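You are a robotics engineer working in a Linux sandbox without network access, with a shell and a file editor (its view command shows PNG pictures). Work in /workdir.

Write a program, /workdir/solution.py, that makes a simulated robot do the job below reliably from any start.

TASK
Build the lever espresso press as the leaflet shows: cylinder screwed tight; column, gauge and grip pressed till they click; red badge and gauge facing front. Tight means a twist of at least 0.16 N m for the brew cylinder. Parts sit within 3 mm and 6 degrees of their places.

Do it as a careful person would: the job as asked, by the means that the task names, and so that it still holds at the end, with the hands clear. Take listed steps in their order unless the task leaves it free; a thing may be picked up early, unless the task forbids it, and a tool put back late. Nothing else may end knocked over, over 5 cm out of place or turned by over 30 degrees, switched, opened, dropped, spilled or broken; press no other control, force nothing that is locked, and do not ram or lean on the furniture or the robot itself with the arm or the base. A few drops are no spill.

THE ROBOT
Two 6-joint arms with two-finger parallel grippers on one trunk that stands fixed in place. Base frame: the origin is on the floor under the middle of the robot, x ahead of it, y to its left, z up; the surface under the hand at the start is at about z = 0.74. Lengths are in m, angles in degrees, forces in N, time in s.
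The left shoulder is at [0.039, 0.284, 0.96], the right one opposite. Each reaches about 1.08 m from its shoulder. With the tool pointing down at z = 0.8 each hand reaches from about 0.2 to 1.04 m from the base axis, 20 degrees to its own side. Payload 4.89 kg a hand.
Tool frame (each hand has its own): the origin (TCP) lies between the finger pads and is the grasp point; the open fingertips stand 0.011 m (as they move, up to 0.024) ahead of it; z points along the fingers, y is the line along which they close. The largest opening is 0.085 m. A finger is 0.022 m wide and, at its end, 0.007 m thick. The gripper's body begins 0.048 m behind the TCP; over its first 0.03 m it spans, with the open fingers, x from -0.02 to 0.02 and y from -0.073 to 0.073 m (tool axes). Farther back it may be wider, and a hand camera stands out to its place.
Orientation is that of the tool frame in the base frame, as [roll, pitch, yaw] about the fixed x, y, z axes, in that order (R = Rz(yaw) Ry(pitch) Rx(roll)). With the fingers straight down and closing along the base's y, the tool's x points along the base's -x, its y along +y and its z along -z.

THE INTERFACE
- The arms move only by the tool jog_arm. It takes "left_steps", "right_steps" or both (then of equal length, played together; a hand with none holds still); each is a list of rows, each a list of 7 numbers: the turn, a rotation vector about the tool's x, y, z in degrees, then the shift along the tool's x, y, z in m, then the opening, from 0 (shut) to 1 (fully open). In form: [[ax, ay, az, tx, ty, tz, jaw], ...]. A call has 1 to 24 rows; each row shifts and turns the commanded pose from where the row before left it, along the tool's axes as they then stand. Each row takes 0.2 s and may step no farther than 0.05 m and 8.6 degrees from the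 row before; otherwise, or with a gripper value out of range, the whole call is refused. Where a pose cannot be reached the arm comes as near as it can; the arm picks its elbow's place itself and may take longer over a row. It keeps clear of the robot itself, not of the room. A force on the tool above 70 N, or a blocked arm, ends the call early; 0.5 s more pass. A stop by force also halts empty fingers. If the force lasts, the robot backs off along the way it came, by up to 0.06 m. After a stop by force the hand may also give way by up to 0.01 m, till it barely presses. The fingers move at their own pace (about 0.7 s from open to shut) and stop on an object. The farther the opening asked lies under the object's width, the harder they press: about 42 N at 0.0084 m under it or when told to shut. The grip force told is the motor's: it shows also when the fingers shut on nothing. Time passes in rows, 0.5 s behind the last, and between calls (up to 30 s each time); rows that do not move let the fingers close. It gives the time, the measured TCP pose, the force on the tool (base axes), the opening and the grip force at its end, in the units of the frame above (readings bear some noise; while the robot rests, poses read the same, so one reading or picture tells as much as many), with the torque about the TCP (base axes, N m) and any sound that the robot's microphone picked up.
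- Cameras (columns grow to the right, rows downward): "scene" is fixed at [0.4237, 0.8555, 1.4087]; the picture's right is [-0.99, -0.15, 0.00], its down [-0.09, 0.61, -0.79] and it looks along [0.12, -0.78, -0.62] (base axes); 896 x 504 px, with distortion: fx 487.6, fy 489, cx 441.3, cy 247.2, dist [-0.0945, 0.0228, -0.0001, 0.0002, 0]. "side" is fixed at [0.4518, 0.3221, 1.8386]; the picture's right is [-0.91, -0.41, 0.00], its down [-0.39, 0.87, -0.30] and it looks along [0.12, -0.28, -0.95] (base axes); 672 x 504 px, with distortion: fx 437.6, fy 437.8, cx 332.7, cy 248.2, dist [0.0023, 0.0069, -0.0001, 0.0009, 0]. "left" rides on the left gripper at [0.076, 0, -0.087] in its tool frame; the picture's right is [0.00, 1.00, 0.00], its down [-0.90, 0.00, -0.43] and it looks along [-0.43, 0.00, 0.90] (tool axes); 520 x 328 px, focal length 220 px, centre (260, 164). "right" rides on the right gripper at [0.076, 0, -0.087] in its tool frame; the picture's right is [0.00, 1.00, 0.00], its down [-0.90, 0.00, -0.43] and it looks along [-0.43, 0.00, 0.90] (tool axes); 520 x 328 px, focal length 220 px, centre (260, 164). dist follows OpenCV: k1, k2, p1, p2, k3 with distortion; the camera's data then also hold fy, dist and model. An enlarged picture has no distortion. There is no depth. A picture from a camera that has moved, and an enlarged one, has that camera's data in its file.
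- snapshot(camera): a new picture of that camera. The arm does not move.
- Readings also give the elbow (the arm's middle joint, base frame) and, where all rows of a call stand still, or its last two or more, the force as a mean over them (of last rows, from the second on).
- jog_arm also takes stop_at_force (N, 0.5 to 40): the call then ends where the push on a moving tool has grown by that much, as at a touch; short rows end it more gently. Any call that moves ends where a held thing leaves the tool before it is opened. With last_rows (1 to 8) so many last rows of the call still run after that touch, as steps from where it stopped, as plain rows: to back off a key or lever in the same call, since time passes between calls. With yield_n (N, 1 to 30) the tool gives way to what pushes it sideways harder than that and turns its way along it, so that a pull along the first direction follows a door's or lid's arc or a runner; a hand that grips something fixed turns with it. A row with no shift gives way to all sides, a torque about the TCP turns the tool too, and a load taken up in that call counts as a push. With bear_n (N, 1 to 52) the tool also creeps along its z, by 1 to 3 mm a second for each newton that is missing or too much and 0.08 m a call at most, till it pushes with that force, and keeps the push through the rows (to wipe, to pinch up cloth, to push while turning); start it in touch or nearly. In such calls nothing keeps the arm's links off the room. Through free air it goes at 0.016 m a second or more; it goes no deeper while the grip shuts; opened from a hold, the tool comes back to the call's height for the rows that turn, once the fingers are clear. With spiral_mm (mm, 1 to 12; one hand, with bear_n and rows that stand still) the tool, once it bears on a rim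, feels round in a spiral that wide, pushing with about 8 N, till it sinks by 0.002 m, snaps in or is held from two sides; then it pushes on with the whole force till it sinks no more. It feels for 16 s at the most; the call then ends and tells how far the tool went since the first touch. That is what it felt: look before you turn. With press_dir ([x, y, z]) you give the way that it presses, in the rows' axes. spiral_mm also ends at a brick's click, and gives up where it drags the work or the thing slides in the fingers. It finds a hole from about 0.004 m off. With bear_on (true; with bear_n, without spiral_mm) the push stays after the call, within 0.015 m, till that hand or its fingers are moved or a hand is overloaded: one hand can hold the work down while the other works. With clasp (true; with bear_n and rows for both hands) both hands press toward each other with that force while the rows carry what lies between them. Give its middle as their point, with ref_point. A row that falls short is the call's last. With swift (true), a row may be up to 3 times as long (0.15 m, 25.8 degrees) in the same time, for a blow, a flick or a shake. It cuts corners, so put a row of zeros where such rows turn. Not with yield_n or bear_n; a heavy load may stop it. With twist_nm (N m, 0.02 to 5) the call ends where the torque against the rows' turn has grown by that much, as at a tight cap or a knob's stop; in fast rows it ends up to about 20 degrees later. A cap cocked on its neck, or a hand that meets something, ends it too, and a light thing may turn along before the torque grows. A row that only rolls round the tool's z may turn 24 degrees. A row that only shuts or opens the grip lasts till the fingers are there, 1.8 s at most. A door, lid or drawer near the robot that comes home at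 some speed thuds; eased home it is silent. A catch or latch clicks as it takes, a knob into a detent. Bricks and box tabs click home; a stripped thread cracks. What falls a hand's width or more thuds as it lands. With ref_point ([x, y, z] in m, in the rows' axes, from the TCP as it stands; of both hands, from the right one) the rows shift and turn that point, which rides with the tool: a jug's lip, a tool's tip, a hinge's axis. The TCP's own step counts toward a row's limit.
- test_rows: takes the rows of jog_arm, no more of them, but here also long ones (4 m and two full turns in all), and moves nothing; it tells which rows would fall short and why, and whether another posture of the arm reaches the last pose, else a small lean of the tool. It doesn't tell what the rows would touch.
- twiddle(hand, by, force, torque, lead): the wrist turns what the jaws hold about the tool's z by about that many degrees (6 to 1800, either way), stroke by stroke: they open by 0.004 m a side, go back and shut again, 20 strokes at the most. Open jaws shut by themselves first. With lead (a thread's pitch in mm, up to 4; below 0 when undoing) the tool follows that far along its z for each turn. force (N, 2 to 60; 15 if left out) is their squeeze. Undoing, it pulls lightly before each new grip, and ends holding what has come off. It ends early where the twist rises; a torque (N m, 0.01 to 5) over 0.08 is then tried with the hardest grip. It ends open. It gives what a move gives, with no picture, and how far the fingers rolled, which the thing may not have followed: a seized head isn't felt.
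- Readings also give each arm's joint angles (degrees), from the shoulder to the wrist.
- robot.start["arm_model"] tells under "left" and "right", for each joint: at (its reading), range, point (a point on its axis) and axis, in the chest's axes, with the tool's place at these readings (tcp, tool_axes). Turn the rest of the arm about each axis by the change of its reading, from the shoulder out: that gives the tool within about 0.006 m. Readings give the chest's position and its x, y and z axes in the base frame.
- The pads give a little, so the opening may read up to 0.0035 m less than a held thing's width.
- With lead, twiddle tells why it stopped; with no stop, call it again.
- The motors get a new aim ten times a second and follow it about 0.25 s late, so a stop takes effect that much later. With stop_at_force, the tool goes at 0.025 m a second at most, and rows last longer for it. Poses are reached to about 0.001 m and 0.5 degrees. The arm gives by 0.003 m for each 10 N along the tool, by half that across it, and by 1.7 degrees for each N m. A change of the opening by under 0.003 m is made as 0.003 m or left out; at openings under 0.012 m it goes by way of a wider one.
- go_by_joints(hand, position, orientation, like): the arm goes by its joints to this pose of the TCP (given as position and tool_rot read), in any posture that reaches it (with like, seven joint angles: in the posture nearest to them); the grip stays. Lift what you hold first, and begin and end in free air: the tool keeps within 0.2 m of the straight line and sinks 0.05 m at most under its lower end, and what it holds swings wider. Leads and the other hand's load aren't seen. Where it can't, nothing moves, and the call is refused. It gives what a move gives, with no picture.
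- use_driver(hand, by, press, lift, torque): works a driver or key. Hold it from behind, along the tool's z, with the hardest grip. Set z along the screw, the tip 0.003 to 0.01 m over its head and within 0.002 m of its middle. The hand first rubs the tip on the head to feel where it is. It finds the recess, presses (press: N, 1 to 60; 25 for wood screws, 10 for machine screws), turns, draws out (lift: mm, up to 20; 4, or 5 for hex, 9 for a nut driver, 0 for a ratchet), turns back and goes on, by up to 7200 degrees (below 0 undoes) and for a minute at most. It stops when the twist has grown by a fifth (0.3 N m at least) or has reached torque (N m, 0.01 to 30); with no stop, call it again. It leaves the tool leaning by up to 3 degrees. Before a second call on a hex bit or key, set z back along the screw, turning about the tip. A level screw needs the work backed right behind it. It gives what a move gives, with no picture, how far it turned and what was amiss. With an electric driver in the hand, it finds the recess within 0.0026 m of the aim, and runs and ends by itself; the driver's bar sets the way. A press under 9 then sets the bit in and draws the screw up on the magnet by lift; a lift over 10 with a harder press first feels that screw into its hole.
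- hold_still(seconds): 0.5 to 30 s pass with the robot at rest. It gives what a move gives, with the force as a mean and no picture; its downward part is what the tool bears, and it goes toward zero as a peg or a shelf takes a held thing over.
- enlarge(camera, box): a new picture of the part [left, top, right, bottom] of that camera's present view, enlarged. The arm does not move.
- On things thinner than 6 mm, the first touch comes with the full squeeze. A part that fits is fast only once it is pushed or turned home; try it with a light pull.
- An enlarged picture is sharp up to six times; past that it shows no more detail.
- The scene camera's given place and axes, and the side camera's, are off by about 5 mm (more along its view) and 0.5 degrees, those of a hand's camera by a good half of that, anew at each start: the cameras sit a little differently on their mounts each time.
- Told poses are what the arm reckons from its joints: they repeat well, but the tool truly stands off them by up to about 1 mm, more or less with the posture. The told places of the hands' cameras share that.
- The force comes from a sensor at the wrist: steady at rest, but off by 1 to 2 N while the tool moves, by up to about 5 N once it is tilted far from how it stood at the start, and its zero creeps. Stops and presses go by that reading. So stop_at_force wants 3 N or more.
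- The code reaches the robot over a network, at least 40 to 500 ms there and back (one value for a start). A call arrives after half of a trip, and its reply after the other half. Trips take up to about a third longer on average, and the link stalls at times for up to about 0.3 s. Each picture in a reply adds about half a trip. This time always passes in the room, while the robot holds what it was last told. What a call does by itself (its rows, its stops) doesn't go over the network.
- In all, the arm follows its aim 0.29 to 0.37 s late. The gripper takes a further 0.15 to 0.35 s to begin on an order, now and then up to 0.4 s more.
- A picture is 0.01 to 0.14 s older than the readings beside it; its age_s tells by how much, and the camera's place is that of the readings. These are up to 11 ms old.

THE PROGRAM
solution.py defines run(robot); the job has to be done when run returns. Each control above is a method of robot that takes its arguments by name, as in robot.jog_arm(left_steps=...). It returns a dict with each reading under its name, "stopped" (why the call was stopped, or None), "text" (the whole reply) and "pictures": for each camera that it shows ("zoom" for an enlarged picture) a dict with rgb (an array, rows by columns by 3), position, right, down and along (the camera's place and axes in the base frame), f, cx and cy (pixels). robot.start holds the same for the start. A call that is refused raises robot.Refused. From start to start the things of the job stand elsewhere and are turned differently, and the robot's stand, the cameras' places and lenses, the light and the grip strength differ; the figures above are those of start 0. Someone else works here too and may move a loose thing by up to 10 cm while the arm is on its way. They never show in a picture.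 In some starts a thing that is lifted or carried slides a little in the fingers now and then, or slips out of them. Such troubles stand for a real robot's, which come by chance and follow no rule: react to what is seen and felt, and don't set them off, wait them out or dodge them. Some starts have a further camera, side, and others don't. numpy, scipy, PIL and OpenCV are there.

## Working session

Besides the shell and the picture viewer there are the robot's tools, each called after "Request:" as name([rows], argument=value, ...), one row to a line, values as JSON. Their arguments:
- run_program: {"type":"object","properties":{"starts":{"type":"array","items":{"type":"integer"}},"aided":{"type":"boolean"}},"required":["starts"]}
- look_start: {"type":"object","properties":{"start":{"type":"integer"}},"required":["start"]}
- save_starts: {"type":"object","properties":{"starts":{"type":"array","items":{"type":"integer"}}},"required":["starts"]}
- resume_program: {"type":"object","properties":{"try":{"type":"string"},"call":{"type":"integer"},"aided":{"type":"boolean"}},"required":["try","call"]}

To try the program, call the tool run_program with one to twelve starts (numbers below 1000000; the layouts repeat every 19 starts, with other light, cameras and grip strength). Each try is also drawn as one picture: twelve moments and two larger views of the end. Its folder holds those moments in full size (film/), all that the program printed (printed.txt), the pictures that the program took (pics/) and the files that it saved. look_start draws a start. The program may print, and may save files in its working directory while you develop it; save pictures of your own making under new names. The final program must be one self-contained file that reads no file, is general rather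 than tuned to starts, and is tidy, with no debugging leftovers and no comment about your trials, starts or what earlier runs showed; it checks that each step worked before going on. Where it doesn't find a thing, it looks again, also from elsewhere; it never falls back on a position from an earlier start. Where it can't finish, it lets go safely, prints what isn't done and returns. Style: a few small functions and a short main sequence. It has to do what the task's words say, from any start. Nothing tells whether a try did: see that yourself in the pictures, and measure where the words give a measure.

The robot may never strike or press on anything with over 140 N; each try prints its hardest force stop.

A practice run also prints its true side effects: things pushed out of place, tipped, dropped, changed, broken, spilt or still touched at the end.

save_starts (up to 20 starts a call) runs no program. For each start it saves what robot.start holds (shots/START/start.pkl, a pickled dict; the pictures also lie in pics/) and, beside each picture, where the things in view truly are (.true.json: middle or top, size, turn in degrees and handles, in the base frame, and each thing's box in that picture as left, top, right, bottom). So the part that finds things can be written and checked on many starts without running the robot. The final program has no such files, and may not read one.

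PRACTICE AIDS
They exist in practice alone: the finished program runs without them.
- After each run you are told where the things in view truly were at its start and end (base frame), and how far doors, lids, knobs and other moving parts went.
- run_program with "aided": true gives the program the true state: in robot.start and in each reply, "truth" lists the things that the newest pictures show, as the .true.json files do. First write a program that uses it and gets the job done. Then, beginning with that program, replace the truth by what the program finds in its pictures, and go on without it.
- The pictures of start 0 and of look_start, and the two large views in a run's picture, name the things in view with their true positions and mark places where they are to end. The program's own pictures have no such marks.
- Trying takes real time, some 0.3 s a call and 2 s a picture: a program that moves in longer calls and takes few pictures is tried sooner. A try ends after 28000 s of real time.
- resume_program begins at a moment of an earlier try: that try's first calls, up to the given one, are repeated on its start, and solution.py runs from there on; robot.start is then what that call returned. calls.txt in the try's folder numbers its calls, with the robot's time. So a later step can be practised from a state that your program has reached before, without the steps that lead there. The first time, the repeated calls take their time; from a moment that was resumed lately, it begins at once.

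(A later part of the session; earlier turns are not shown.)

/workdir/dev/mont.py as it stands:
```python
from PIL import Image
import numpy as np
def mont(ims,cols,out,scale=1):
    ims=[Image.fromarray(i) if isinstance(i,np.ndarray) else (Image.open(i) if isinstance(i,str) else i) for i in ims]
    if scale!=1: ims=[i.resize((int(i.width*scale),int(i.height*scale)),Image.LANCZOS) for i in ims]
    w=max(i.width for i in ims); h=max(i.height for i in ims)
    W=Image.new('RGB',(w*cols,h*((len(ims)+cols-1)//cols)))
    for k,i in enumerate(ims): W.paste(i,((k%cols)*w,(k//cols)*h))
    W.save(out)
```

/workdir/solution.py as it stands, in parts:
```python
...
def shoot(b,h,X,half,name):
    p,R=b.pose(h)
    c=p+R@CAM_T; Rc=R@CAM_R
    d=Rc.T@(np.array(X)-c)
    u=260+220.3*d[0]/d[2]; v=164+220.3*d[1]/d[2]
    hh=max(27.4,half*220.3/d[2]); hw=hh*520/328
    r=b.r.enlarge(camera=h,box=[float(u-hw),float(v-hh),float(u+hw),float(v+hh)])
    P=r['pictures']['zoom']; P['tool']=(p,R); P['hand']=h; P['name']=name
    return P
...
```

View /workdir/allscene.png

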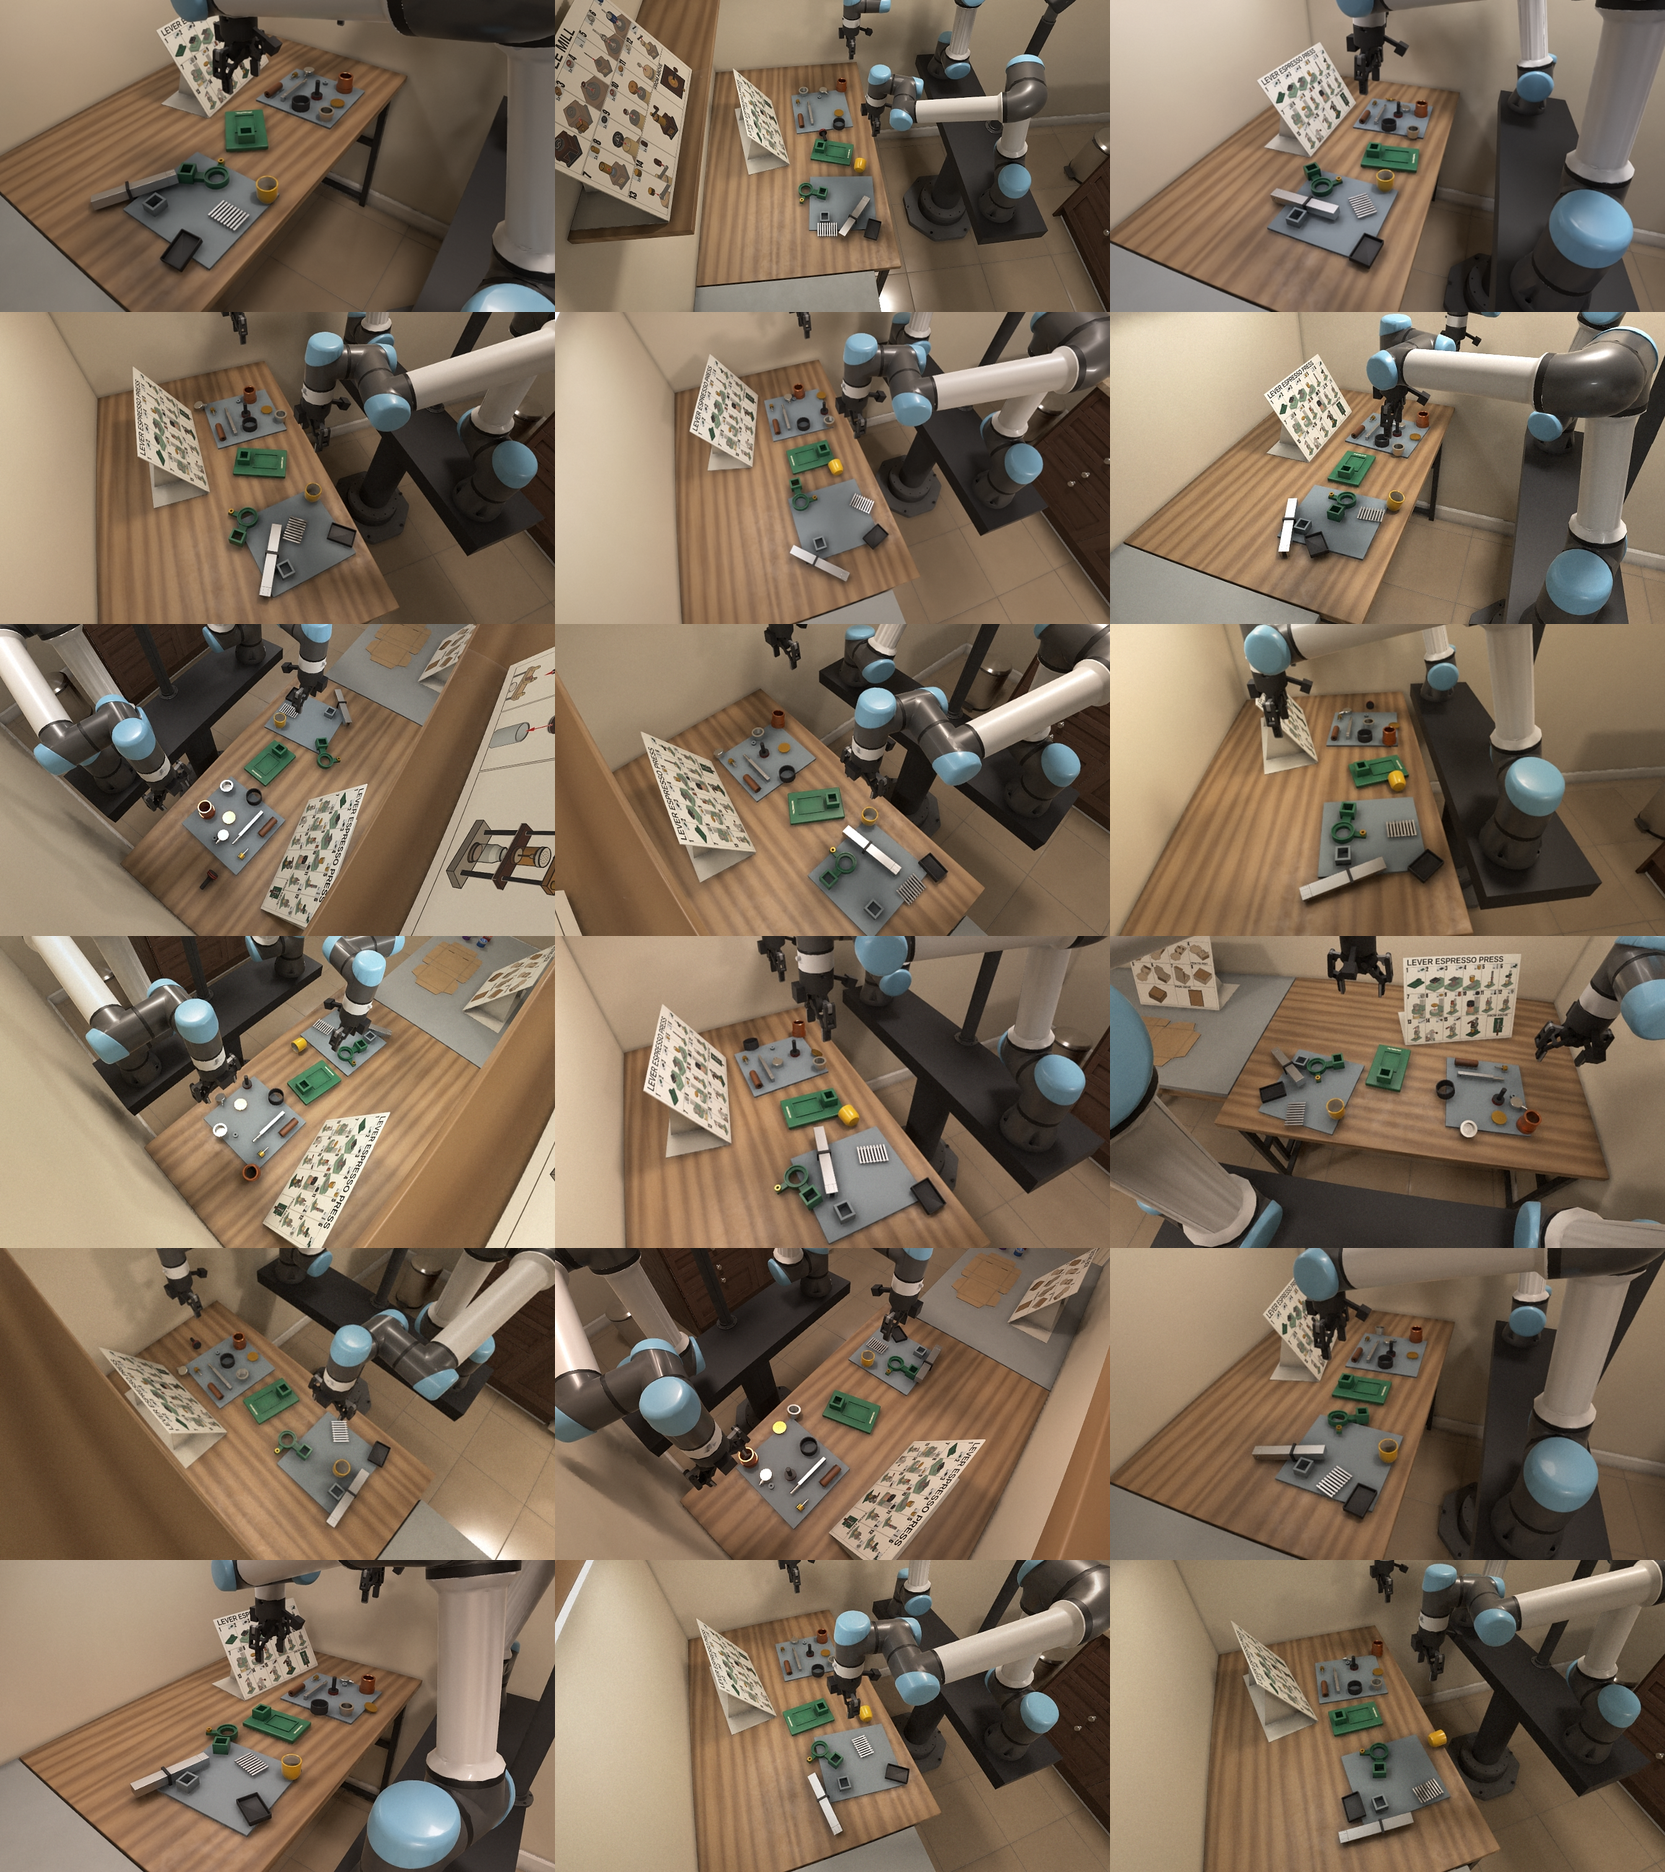

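```bash
cd /workdir; cat > dev/rect.py <<'E'
import numpy as np,cv2,pickle
def proj(P,X):
    d=X-np.array(P['position'])
    x=d@np.array(P['right']);y=d@np.array(P['down']);z=d@np.array(P['along'])
    x=x/z;y=y/z
    if 'dist' in P:
        k1,k2,p1,p2,k3=P['dist']; r2=x*x+y*y; g=1+k1*r2+k2*r2*r2
        x,y=x*g+2*p1*x*y+p2*(r2+2*x*x),y*g+p1*(r2+2*y*y)+2*p2*x*y
    return np.stack([np.where(z>0,P['cx']+P['f']*x,-1),P['cy']+P.get('fy',P['f'])*y],-1)
def rect(P,x0,x1,y0,y1,res,z=0.74):
    X,Y=np.meshgrid(np.arange(x1,x0,-res),np.arange(y1,y0,-res),indexing='ij')
    uv=proj(P,np.stack([X,Y,np.full_like(X,z)],-1)).astype(np.float32)
    return cv2.remap(P['rgb'],uv[...,0],uv[...,1],cv2.INTER_LINEAR)
E
python3 - <<'E'
import sys
sys.path.insert(0,'dev')
from rect import *; from mont import mont
ims=[]
for s in [0,2,3,6,7,8,9,12,14]:
    d=pickle.load(open(f'shots/{s}/start.pkl','rb'))
    im=rect(d['pictures']['scene'],0.1,1.3,-0.9,0.8,0.003)
    for x in np.arange(0.2,1.3,0.1):
        cv2.line(im,(0,int((1.3-x)/0.003)),(600,int((1.3-x)/0.003)),(255,255,0) if abs(x-0.5)<0.01 or abs(x-1)<0.01 else (120,120,120),1)
    for y in np.arange(-0.8,0.8,0.1):
        cv2.line(im,(int((0.8-y)/0.003),0),(int((0.8-y)/0.003),600),(255,255,0) if abs(abs(y)-0.5)<0.01 or abs(y)<0.01 else (120,120,120),1)
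    cv2.putText(im,str(s),(5,20),0,0.8,(255,0,0),2)
    ims.append(im)
mont(ims,3,'tmp.png')
E
```

```text
(no output)
```

View /workdir/tmp.png

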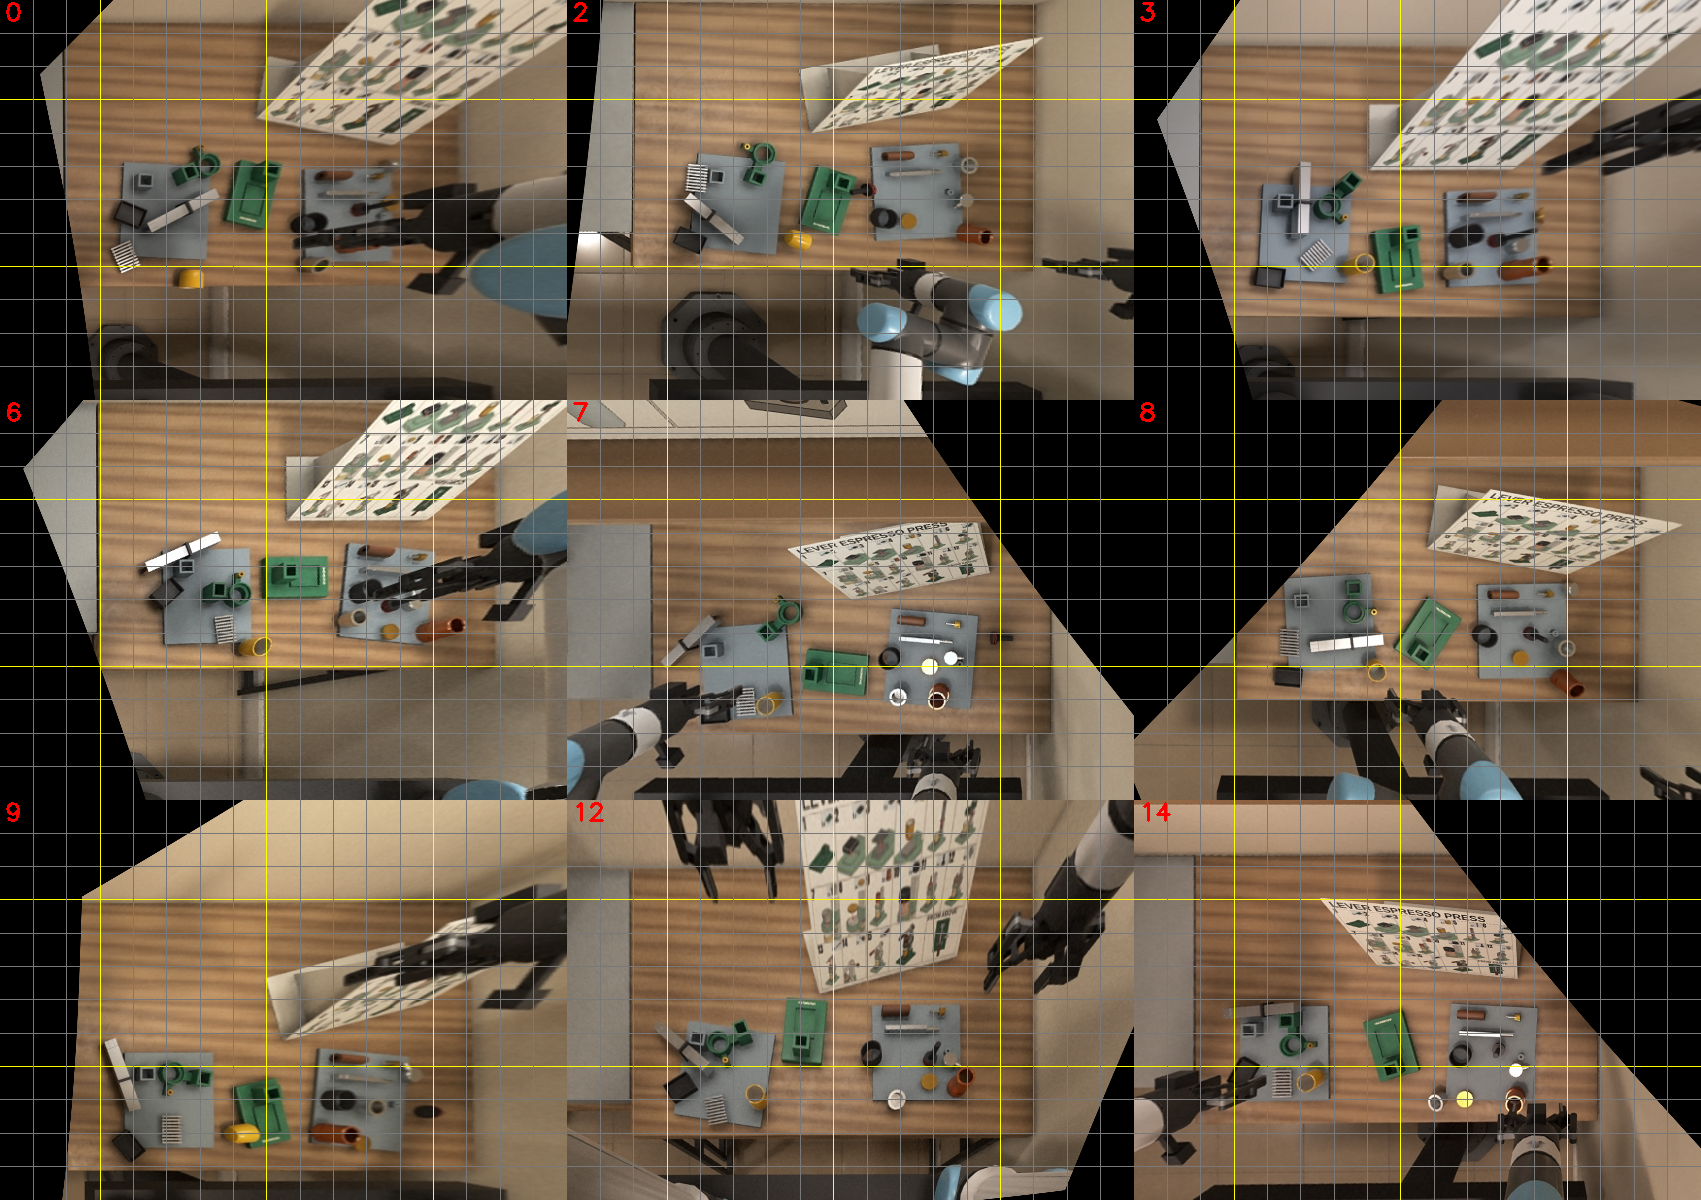

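```bash
cd /workdir
python3 - <<'E'
import sys
sys.path.insert(0,'dev')
from rect import *; from mont import mont
T,out=pickle.load(open('runs/005_start3/closeups.pkl','rb'))
def rg(name,z,hx,hy,res,k=0):
    P=[p for p in out if p['name']==name][k]; t=T[name]; a=np.radians(t['yaw'])
    ex=np.array([np.cos(a),np.sin(a),0]); ey=np.array([-np.sin(a),np.cos(a),0])
    V,U=np.meshgrid(np.arange(hx,-hx,-res),np.arange(-hy,hy,res),indexing='ij')
    X=np.array([*t['centre'][:2],z])+U[...,None]*(-ey)+V[...,None]*ex
    uv=proj(P,X).astype(np.float32)-0.5
    im=cv2.remap(P['rgb'],uv[...,0],uv[...,1],cv2.INTER_CUBIC)
    im=(255*(im/255.)**0.7).astype(np.uint8)
    for m in range(-200,200,10):
        c=(255,0,0) if m%50==0 else (255,255,0)
        x=int((hy-m/1000)/res); y=int((hx-m/1000)/res)
        im[::4,x:x+1]=c if 0<=x<im.shape[1] else 0
        if 0<=y<im.shape[0]: im[y,::4]=c
        cv2.putText(im,str(m),(x+1,10),0,0.33,(255,255,255),1); cv2.putText(im,str(m),(0,y-1),0,0.33,(255,255,255),1)
    return im
mont([rg('press foot',0.757,0.065,0.1,0.00025),rg('brew arm',0.767,0.065,0.1,0.00025),rg('column',0.781,0.03,0.12,0.0003),rg('lever',0.768,0.02,0.1,0.00025)],2,'tmp.png')
E
```

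```text
(no output)
```

View /workdir/tmp.png

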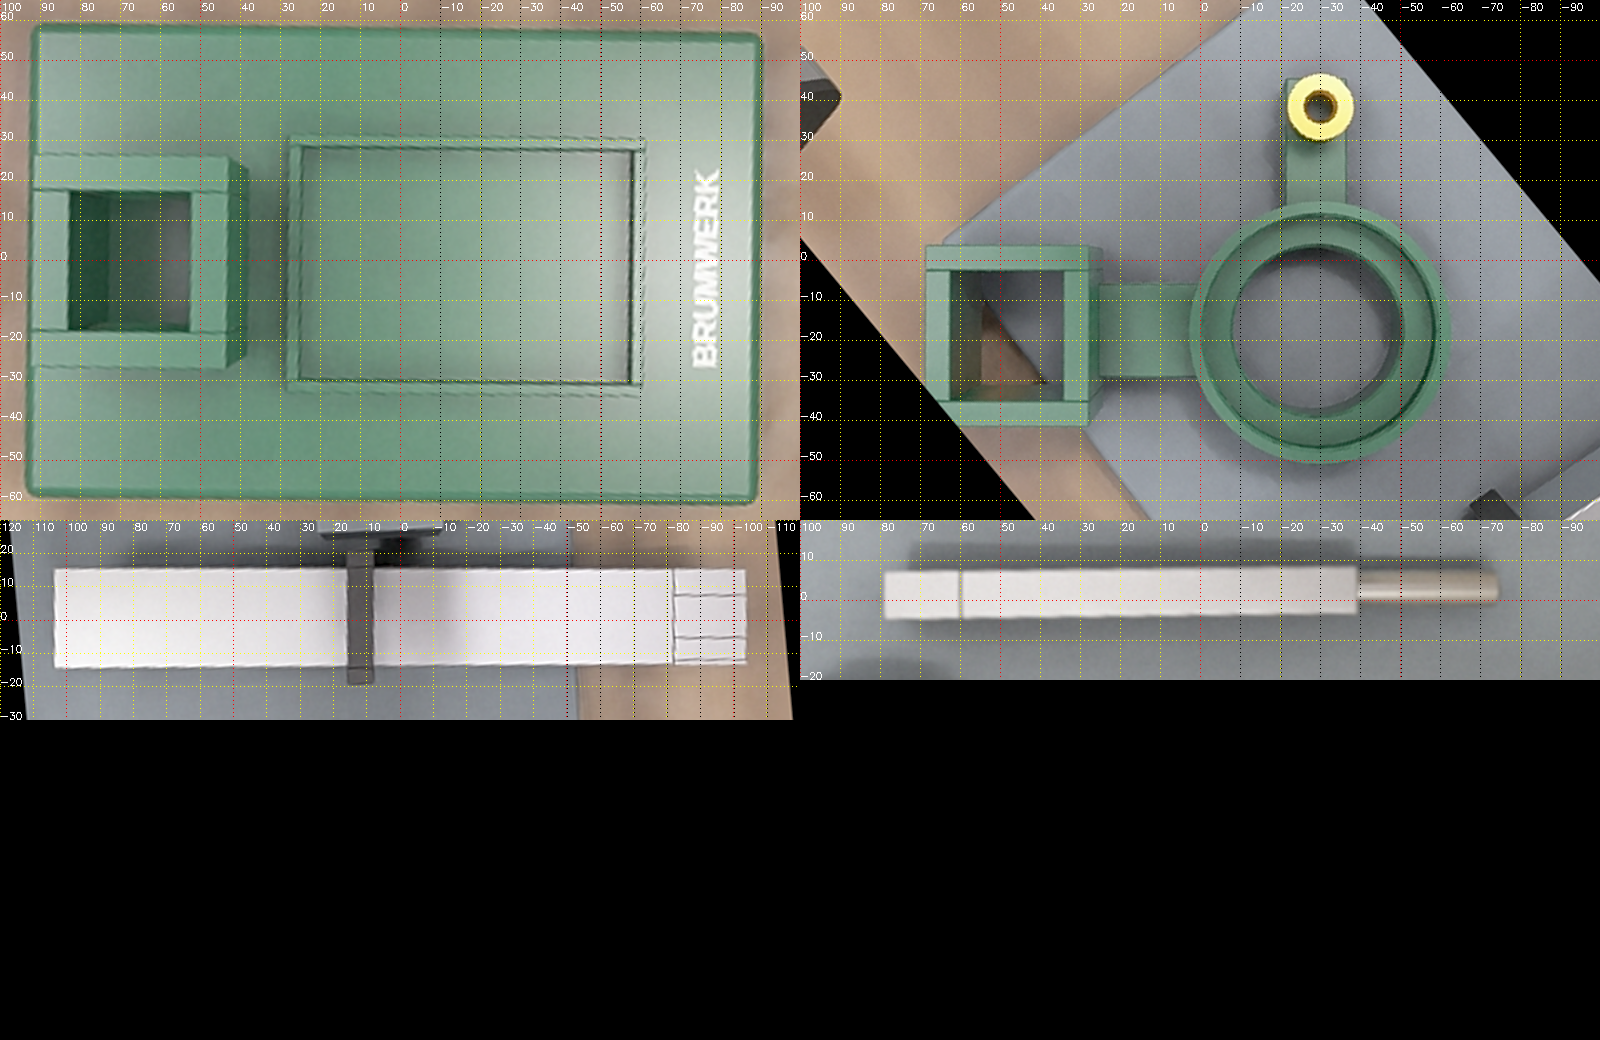

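```bash
cd /workdir; cat > dev/geo.py <<'E'
import cv2
import numpy as np
from scipy.spatial.transform import Rotation

MM = 0.001
X, Y, Z = np.eye(3)


def unit(v):
    v = np.asarray(v, float)
    return v / (np.linalg.norm(v, axis=-1, keepdims=True) + 1e-12)


def pose(at=(0, 0, 0), rot=np.eye(3)):
    T = np.eye(4)
    T[:3, :3], T[:3, 3] = rot, at
    return T


def shift(x=0.0, y=0.0, z=0.0):
    return pose((x, y, z))


def turn(axis, degrees):
    return pose(rot=Rotation.from_rotvec(unit(axis) * degrees, degrees=True).as_matrix())


def twist(v):
    return pose(v[3:], Rotation.from_rotvec(v[:3]).as_matrix())


def apply(T, points):
    return np.asarray(points) @ T[:3, :3].T + T[:3, 3]


inv = np.linalg.inv


def loft(colour, rings, at=(0, 0, 0), axis=Z):
    rings = np.array(rings, float)
    if rings.shape[1] == 2:
        a = np.linspace(0, 2 * np.pi, 48, endpoint=False)
        section = rings[:, None, :1] * np.stack([np.cos(a), np.sin(a)], 1)
    else:
        section = rings[:, None, :2] * np.array([(1, 1), (-1, 1), (-1, -1), (1, -1)])
    grid = np.dstack([section, np.broadcast_to(rings[:, -1:], section.shape[:2])])
    return colour, (np.roll(grid, int(np.argmax(axis)) + 1, 2) + at) * MM


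def box(colour, a, b, z0, z1, at=(0, 0, 0)):
    return loft(colour, [(0, 0, z0), (a, b, z0), (a, b, z1), (0, 0, z1)], at)


def rod(colour, profile, at=(0, 0, 0), axis=Z):
    return loft(colour, [(0, profile[0][1]), *profile, (0, profile[-1][1])], at, axis)


class Shape:
    def __init__(self, *solids):
        tris, self.colours, edges = [], [], []
        for colour, v in solids:
            nxt, up = np.roll(v, -1, 1), np.roll(v, -1, 0)
            far = np.roll(up, -1, 1)
            n = unit(np.cross(far - v, up - nxt) * 1e6)
            t = np.concatenate([np.stack(c, 2).reshape(-1, 3, 3) for c in ((v, nxt, far), (v, far, up))])
            t = t[np.linalg.norm(np.cross(t[:, 1] - t[:, 0], t[:, 2] - t[:, 0]), axis=1) > 1e-10]
            tris.append(t)
            self.colours += [colour] * len(t)
            edges += [np.stack(e, 2).reshape(-1, 4, 3) for e in
                      ((v, nxt, n, np.roll(n, 1, 0)), (v, up, n, np.roll(n, 1, 1)))]
        self.tris = np.concatenate(tris)
        a, b, n1, n2 = np.concatenate(edges).transpose(1, 0, 2)
        length = np.linalg.norm(b - a, axis=1)
        real = (length > 1e-5) & n1.any(1) & n2.any(1) & ((n1 * n2).sum(1) < 0.99999)
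        count = np.where(real, np.ceil(length / (2.03 * MM)), 0).astype(int)
        k = np.repeat(np.arange(len(a)), count)
        along = (np.arange(len(k)) - np.repeat(np.cumsum(count) - count, count) + 0.5) / count[k]
        self.points = a[k] + (b - a)[k] * along[:, None]
        self.tangents, self.n1, self.n2 = unit(b - a)[k], n1[k], n2[k]
        self.weights = (length[k] / count[k]) / (2 * MM)
        self.sharp = (self.n1 * self.n2).sum(1) < 0.8
        self.corners = np.unique(self.tris.reshape(-1, 3), axis=0)
        self.middle = (self.corners.min(0) + self.corners.max(0)) / 2
        self.radius = np.linalg.norm(self.corners - self.middle, axis=1).max()

    def edges(self, T, others=()):
        """Indices of the edge points that show with the shape at T in the camera's frame."""
        ray = self.points - inv(T)[:3, 3]
        k = np.flatnonzero(self.sharp | ((ray * self.n1).sum(1) * (ray * self.n2).sum(1) < 0))
        points = apply(T, self.points[k])
        tris = np.concatenate([apply(T, self.tris), *others])
        return k[cover(points, tris).max(1) < 1 + 0.25 * MM / np.linalg.norm(points, axis=1)]


def cover(points, tris):
    """Per point and triangle: the point's distance over that of the triangle on its ray, or 0."""
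    a, b, c = tris.transpose(1, 0, 2)
    det = (a * np.cross(b, c)).sum(1)[:, None]
    det[np.abs(det) < 1e-14] = np.inf
    u, v, w = (points @ (np.cross(p, q) / det).T for p, q in ((b, c), (c, a), (a, b)))
    return np.where((u >= 0) & (v >= 0) & (w >= 0), u + v + w, 0)


class View:
    def __init__(self, picture, hand):
        self.hand, self.rgb, self.f = hand, picture['rgb'], picture['f']
        self.centre = np.array([picture['cx'], picture['cy']]) - 0.5
        axes = np.array([picture[k] for k in ('right', 'down', 'along')]).T
        self.told = pose(picture['position'], Rotation.from_matrix(axes).as_matrix())
        self.image = cv2.GaussianBlur(np.sqrt(self.rgb.astype(np.float32) + 4), (0, 0), 0.7)

    def pixels(self, points):
        return points[..., :2] / np.maximum(points[..., 2:], 1e-3) * self.f + self.centre

    def inside(self, uv, margin=3):
        return ((uv > margin) & (uv < np.array(self.rgb.shape[1::-1]) - 1 - margin)).all(-1)


def match_edges(view, shape, T, reach, others=()):
    """Pairs each visible edge point with the likeliest picture edge within reach (m) of it."""
    k = shape.edges(T, others)
    points = apply(T, shape.points[k])
    uv = view.pixels(points)
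    d = view.pixels(points + shape.tangents[k] @ T[:3, :3].T * MM) - uv
    ok = view.inside(uv) & (np.linalg.norm(d, axis=1) > 0.3 * MM * view.f / points[:, 2])
    k, points, uv, d = k[ok], points[ok], uv[ok], unit(d[ok])
    if not len(k):
        return k, np.zeros((0, 3)), np.zeros(0)
    normal = d[:, ::-1] * (1, -1)
    span = max(reach * view.f / np.median(points[:, 2]), 2.0)
    s = np.arange(-np.ceil(span) - 2, np.ceil(span) + 2.1, 0.5)
    line = sum(cv2.remap(view.image, ((uv + t * d)[:, None] + s[:, None] * normal[:, None]).astype(np.float32),
                         None, cv2.INTER_LINEAR, borderMode=cv2.BORDER_REPLICATE) for t in (-3, -1.5, 0, 1.5, 3)) / 5
    g, s = np.linalg.norm(line[:, 3:] - line[:, :-3], axis=2), s[:-3] + 0.75
    lo, mid, hi = g[:, :-2], g[:, 1:-1], g[:, 2:]
    strength = np.where((mid >= lo) & (mid > hi), mid ** 2 / (mid ** 2 + 0.5 ** 2), 0)
    j = (strength * np.exp(-2 * (s[1:-1] / span) ** 2)).argmax(1)
    i = np.arange(len(k))
    offset = s[1:-1][j] + 0.25 * ((lo - hi) / np.minimum(lo - 2 * mid + hi, -1e-6))[i, j].clip(-2, 2)
    found = (uv + offset[:, None] * normal - view.centre) / view.f
    planes = unit(np.column_stack([normal, -(normal * found).sum(1)]))
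    return k, planes, strength[i, j]


def draw(view, shape, T, im=None, others=(), scale=1):
    im = cv2.resize((255 * (view.rgb / 255.) ** 0.75).astype(np.uint8), None, fx=scale, fy=scale, interpolation=cv2.INTER_CUBIC) if im is None else im
    k = shape.edges(T, others)
    uv = (view.pixels(apply(T, shape.points[k])) + 0.5) * scale - 0.5
    for u, v in uv:
        if abs(u) < 5000 and abs(v) < 5000: cv2.circle(im, (int(u * 16), int(v * 16)), 14, (255, 0, 255), -1, cv2.LINE_AA, 4)
    return im
E
cat > dev/pmodels.py <<'E'
from geo import *
P0={
'foot':dict(a=60,b=92.5,h=16,c=1.,sy=57.5,sa=23.4,sb=21.4,ia=15.4,ib=13.4,sh=50,fy=-17.5,fa=32,fb=44,ga=29,gb=41,fh=19),
'pan':dict(a=28,b=40,h=16,ia=25.5,ib=37.5,fl=2.5),
'grate':dict(a=28,w=2.5,p=9.375,z0=5,h=9,rx=23,rw=2,rb=37),
'beaker':dict(r0=17,r1=22.5,z1=6,r=25.5,z2=16,h=50,ri=23,rf=17,zf=3),
'column':dict(a=15,b=13,h=210,ca=20,cb=18,c0=88,c1=96,s=6.5,sz=188,back=9,hz=200,hy=0,hr=3.3),
'arm':dict(sy=75,sa=21.5,sb=19.5,ia=15.6,ib=13.6,sh=34,R=32.5,Ri=29.3,Rh=21,h=18,hl=10,na=12,nh=16,tb=7.5,tx=65,th=10,gx=57,gr=8,gi=3.5,gh=20),
'basket':dict(r=20.5,z1=22,R=24.5,h=31,ri=17.5,zf=2),
'plate':dict(r=17,z1=4,R=23.5,h=9),
'cylinder':dict(R=28.5,z1=14,r=25.5,h=56,ri=19.5,c=1),
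'sleeve':dict(R=29.2,ri=26.3,h=30),
'piston':dict(R=19,z1=14,r=7,h=65,c=1),
'gauge':dict(r0=3,z1=9,r1=6,R=20,zc=38,t=9,c=1),
'lever':dict(a=6,b=9.5,l=120,L=158,r=4.5,hz=9.5,hr=3.3),
'pin':dict(R=8.7,z1=16,r=3,h=44),
'grip':dict(R=13,h=80,c=3,cz=4,ri=5),
}
def build(n,p):
    class q: pass
    q.__dict__; q=type('q',(),p)
    if n=='foot': return Shape(box('green',q.a,q.b,0,q.h),
        loft('green',[(q.sa,q.sb,q.h),(q.sa,q.sb,q.sh),(q.ia,q.ib,q.sh),(q.ia,q.ib,q.h)],(0,q.sy,0)),
        loft('green',[(q.fa,q.fb,q.h),(q.fa,q.fb,q.fh),(q.ga,q.gb,q.fh),(q.ga,q.gb,q.h)],(0,q.fy,0)))
    if n=='pan': return Shape(loft('black',[(0,0,0),(q.a,q.b,0),(q.a,q.b,q.h),(q.ia,q.ib,q.h),(q.ia,q.ib,q.fl),(0,0,q.fl)]))
    if n=='grate': return Shape(*[box('steel',q.a,q.w,q.z0,q.h,(0,q.p*i,0)) for i in range(-4,5)],*[box('steel',q.rw,q.rb,0,q.z0,(s*q.rx,0,0)) for s in(-1,1)])
    if n=='beaker': return Shape(rod('yellow',[(q.r0,0),(q.r1,q.z1),(q.r,q.z2),(q.r,q.h),(q.ri,q.h),(q.ri,q.z2),(q.r1-2.5,q.z1+1.5),(q.rf,q.zf)]))
    if n=='column': return Shape(box('steel',q.a,q.b,0,q.sz),box('black',q.ca,q.cb,q.c0,q.c1),
        *[box('steel',(q.a-q.s)/2,q.b,q.sz,q.h,(s*(q.a+q.s)/2,0,0)) for s in(-1,1)],
        box('steel',q.s,(q.b-q.back)/2,q.sz,q.h,(0,(q.b+q.back)/2,0)),
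        rod('black',[(q.hr,-q.a),(q.hr,q.a)],(0,q.hy,q.hz),X))
    if n=='arm': return Shape(loft('green',[(q.sa,q.sb,0),(q.sa,q.sb,q.sh),(q.ia,q.ib,q.sh),(q.ia,q.ib,0)],(0,q.sy,0)),
        loft('green',[(q.R,0),(q.R,q.h),(q.Ri,q.h),(q.Ri,q.hl),(q.Rh,q.hl),(q.Rh,0)]),
        box('green',q.na,(q.sy-q.sb-29.5)/2,0,q.nh,(0,(q.sy-q.sb+29.5)/2,0)),
        box('green',(q.tx-30)/2,q.tb,0,q.th,((q.tx+30)/2,0,0)),
        loft('brass',[(q.gr,q.th),(q.gr,q.gh),(q.gi,q.gh),(q.gi,q.th)],(q.gx,0,0)))
    if n=='basket': return Shape(rod('steel',[(q.r,0),(q.r,q.z1),(q.R,q.z1),(q.R,q.h),(q.ri,q.h),(q.ri,q.zf)]))
    if n=='plate': return Shape(rod('brass',[(q.r,0),(q.r,q.z1),(q.R,q.z1),(q.R,q.h)]))
    if n=='cylinder': return Shape(loft('copper',[(q.R,0),(q.R,q.z1),(q.r,q.z1),(q.r,q.h-q.c),(q.r-q.c,q.h),(q.ri+q.c,q.h),(q.ri,q.h-q.c),(q.ri,0)]))
    if n=='sleeve': return Shape(loft('black',[(q.R,0),(q.R,q.h),(q.ri,q.h),(q.ri,0)]))
    if n=='piston': return Shape(rod('black',[(q.R,0),(q.R,q.z1),(q.r,q.z1),(q.r,q.h-q.c),(q.r-q.c,q.h)]))
    if n=='gauge': return Shape(rod('steel',[(q.r0,0),(q.r0,q.z1),(q.r1,q.z1),(q.r1,q.zc-q.R+2)]),
        rod('steel',[(q.R-q.c,-q.t),(q.R,q.c-q.t),(q.R,q.t-q.c),(q.R-q.c,q.t)],(0,0,q.zc),Y))
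    if n=='lever': return Shape(box('steel',q.a,q.b,0,q.l),rod('steel',[(q.r,q.l),(q.r,q.L)]),rod('black',[(q.hr,-q.a),(q.hr,q.a)],(0,0,q.hz),X))
    if n=='pin': return Shape(rod('brass',[(q.R,0),(q.R,q.z1)]),rod('steel',[(q.r,q.z1),(q.r,q.h)]))
    if n=='grip': return Shape(rod('brown',[(q.ri,30),(q.ri,0),(q.R,0),(q.R,q.h-q.cz),(q.R-q.c,q.h)]))
TRUE={'foot':'press foot','pan':'drip pan','grate':'drip grate','beaker':'enamel beaker','column':'column','arm':'brew arm','basket':'press basket','plate':'shower plate','cylinder':'brew cylinder','sleeve':'heat sleeve','piston':'piston','gauge':'pressure gauge','lever':'lever','pin':'hinge pin','grip':'lever grip'}
E
cat > dev/ba0.py <<'E'
import sys,pickle,os
sys.path.insert(0,'dev')
from pmodels import *; from mont import mont
import scipy.sparse as sp
def ba(P,Ts,D,obs,reaches,dims=True,fixed=(),sig=1.0,verbose=False):
    # obs: list of (view, inst); inst=(name,tag); Ts[inst]; D[hand]
    insts=list(Ts); hands=list(D)
    for reach in reaches:
        S={n:build(n,P[n]) for n in {i[0] for i in insts}}
        keys=[(n,k) for n in S for k in P[n] if (n,k) not in fixed] if dims else []
        dS={}
        for n,k in keys:
            s=build(n,{**P[n],k:P[n][k]+1e-4})
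            dS[n,k]=(s.points-S[n].points)/1e-7 if len(s.points)==len(S[n].points) else 0*S[n].points
        N=6*len(insts)+6*len(hands)+len(keys); H=np.zeros((N,N)); b=np.zeros(N); st={}
        for v,inst in obs:
            s=S[inst[0]]; C=inv(v.told@D[v.hand])@Ts[inst]
            k,pl,w=match_edges(v,s,C,reach,getattr(v,'others',()))
            pc=apply(C,s.points[k]); r=(pl*pc).sum(1); pp=pl@C[:3,:3]
            J=np.zeros((len(k),N)); i=6*insts.index(inst); j=6*len(insts)+6*hands.index(v.hand)
            J[:,i:i+3]=np.cross(s.points[k],pp); J[:,i+3:i+6]=pp
            J[:,j:j+3]=-np.cross(pc,pl); J[:,j+3:j+6]=-pl
            for m,key in enumerate(keys):
                if key[0]==inst[0]: J[:,N-len(keys)+m]=(dS[key][k]*pp).sum(1)
            ww=w*s.weights[k]/(1+(r/(reach/3))**2)**2
            H+=J.T@(J*ww[:,None]); b+=J.T@(ww*r); st.setdefault(inst,[]).append((np.abs(r)<0.3e-3)*w)
        damp=np.r_[np.tile([2e-4]*3+[.3]*3,len(insts)),np.tile([1e-2]*3+[.3]*3,len(hands)),np.ones(len(keys))*sig]
        x=-np.linalg.solve(H+np.diag(damp),b)
        for m,i in enumerate(insts): Ts[i]=Ts[i]@twist(x[6*m:6*m+6])
        for m,h in enumerate(hands): D[h]=D[h]@twist(x[6*(m+len(insts)):][:6])
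        for m,(n,k) in enumerate(keys): P[n][k]+=x[N-len(keys)+m]*1000
    if verbose:
        print({i[0]:round(float(np.concatenate(v).mean()),2) for i,v in st.items()})
        for h in D: print(h,np.round(D[h][:3,3]*1000,2),np.round(Rotation.from_matrix(D[h][:3,:3]).as_rotvec(degrees=True),3))
def from_truth(n,t,s,tiltax=None):
    R=turn(Z,t['yaw'])@turn(X,t['tilt'])
    return pose(np.array(t['centre'])-R[:3,:3]@s.middle,R[:3,:3])
if __name__=='__main__':
    T,out=pickle.load(open('runs/005_start3/closeups.pkl','rb'))
    P={n:dict(p) for n,p in P0.items()}
    Ts={(n,3):from_truth(n,T[TRUE[n]],build(n,P[n])) for n in P}
    s=build('plate',P['plate']); R=turn(X,28); Ts['plate',3]=pose(np.array(T['shower plate']['centre'])-R[:3,:3]@s.middle,R[:3,:3])
    name={v:k for k,v in TRUE.items()}
    obs=[(View(p,p['hand']),(name[p['name']],3)) for p in out]
    D={'left':np.eye(4),'right':np.eye(4)}
    ba(P,Ts,D,obs,[.006]*4+[.004]*4+[.003]*3,dims=False,verbose=True)
    ba(P,Ts,D,obs,[.003]*6+[.002]*6+[.001]*6,sig=3,verbose=True)
    for n in P: print(n,{k:round(float(v),1) for k,v in P[n].items()}, np.round(apply(Ts[n,3],build(n,P[n]).middle)-T[TRUE[n]]['centre'],4))
    pickle.dump((P,Ts,D),open('dev/ba0.pkl','wb'))
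    ims=[draw(v,build(i[0],P[i[0]]),inv(v.told@D[v.hand])@Ts[i])[::-1,::-1] for v,i in obs[2::4]]
    mont(ims,4,'tmp.png',0.95)
E
time python3 dev/ba0.py
```

```text
{'basket': 0.5, 'plate': 0.64, 'sleeve': 0.5, 'piston': 0.38, 'lever': 0.49, 'pin': 0.42, 'cylinder': 0.63, 'gauge': 0.5, 'grip': 0.44, 'foot': 0.42, 'pan': 0.39, 'grate': 0.22, 'beaker': 0.42, 'arm': 0.36, 'column': 0.44}
left [-0.45 -1.78 -0.89] [ 0.127 -0.122 -0.359]
right [-2.52 -0.72 -2.76] [ 0.182  0.326 -0.142]
{'basket': 0.77, 'plate': 0.8, 'sleeve': 0.67, 'piston': 0.78, 'lever': 0.55, 'pin': 0.59, 'cylinder': 0.77, 'gauge': 0.67, 'grip': 0.69, 'foot': 0.57, 'pan': 0.65, 'grate': 0.38, 'beaker': 0.74, 'arm': 0.72, 'column': 0.58}
left [-0.38 -0.69  3.62] [ 0.37  -0.196 -0.186]
right [-2.97 -0.96 -0.81] [ 0.132  0.431 -0.282]
foot {'a': 58.8, 'b': 90.8, 'h': 16.5, 'c': 1.0, 'sy': 56.7, 'sa': 22.8, 'sb': 20.8, 'ia': 15.1, 'ib': 13.1, 'sh': 50.1, 'fy': -17.2, 'fa': 31.1, 'fb': 43.2, 'ga': 28.1, 'gb': 40.7, 'fh': 19.3} [-0.001  -0.0001 -0.0007]
pan {'a': 27.2, 'b': 38.7, 'h': 14.6, 'ia': 25.1, 'ib': 37.0, 'fl': 1.9} [ 0.0004 -0.001  -0.0001]
grate {'a': 25.5, 'w': 1.7, 'p': 9.2, 'z0': 0.1, 'h': 4.4, 'rx': 22.7, 'rw': 2.2, 'rb': 36.5} [-0.0001  0.0001 -0.002 ]
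beaker {'r0': 17.1, 'r1': 20.2, 'z1': 4.4, 'r': 25.6, 'z2': 16.2, 'h': 51.3, 'ri': 22.7, 'rf': 16.8, 'zf': 3.0} [-0.0008 -0.0001 -0.0009]
column {'a': 14.7, 'b': 12.5, 'h': 207.0, 'ca': 19.5, 'cb': 17.6, 'c0': 84.4, 'c1': 92.3, 's': 6.3, 'sz': 183.2, 'back': 9.0, 'hz': 197.4, 'hy': 0.6, 'hr': 2.4} [ 0.0002 -0.0008 -0.0001]
arm {'sy': 74.0, 'sa': 20.8, 'sb': 18.9, 'ia': 15.0, 'ib': 12.9, 'sh': 33.1, 'R': 32.0, 'Ri': 29.2, 'Rh': 21.2, 'h': 19.6, 'hl': 12.9, 'na': 11.6, 'nh': 13.3, 'tb': 7.7, 'tx': 63.7, 'th': 10.3, 'gx': 55.1, 'gr': 7.8, 'gi': 4.1, 'gh': 19.6} [-0.0003 -0.001  -0.    ]
basket {'r': 20.9, 'z1': 20.5, 'R': 24.4, 'h': 29.5, 'ri': 17.8, 'zf': -0.3} [-0.0002  0.0002  0.0011]
plate {'r': 16.6, 'z1': 4.8, 'R': 23.4, 'h': 8.8} [-0.     -0.     -0.0006]
cylinder {'R': 28.4, 'z1': 16.7, 'r': 25.4, 'h': 55.5, 'ri': 19.4, 'c': 1.0} [ 0.0001  0.0001 -0.0001]
sleeve {'R': 29.3, 'ri': 25.6, 'h': 28.6} [-0.0001  0.0005  0.0001]
piston {'R': 19.0, 'z1': 12.3, 'r': 7.3, 'h': 63.6, 'c': 0.9} [ 0.0004 -0.0002  0.0001]
gauge {'r0': 2.9, 'z1': 7.0, 'r1': 7.0, 'R': 19.9, 'zc': 36.9, 't': 9.0, 'c': 1.0} [ 0.0002  0.0001 -0.0003]
lever {'a': 5.8, 'b': 9.3, 'l': 118.7, 'L': 155.5, 'r': 4.9, 'hz': 9.6, 'hr': 3.3} [ 0.0004  0.0003 -0.0007]
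pin {'R': 8.8, 'z1': 14.9, 'r': 2.8, 'h': 42.4} [ 0.0005  0.0003 -0.0012]
grip {'R': 12.6, 'h': 77.9, 'c': 1.6, 'cz': 4.3, 'ri': 5.3} [0.0004 0.0011 0.    ]
real	0m22.404s
user	0m37.050s
sys	0m2.471s
```

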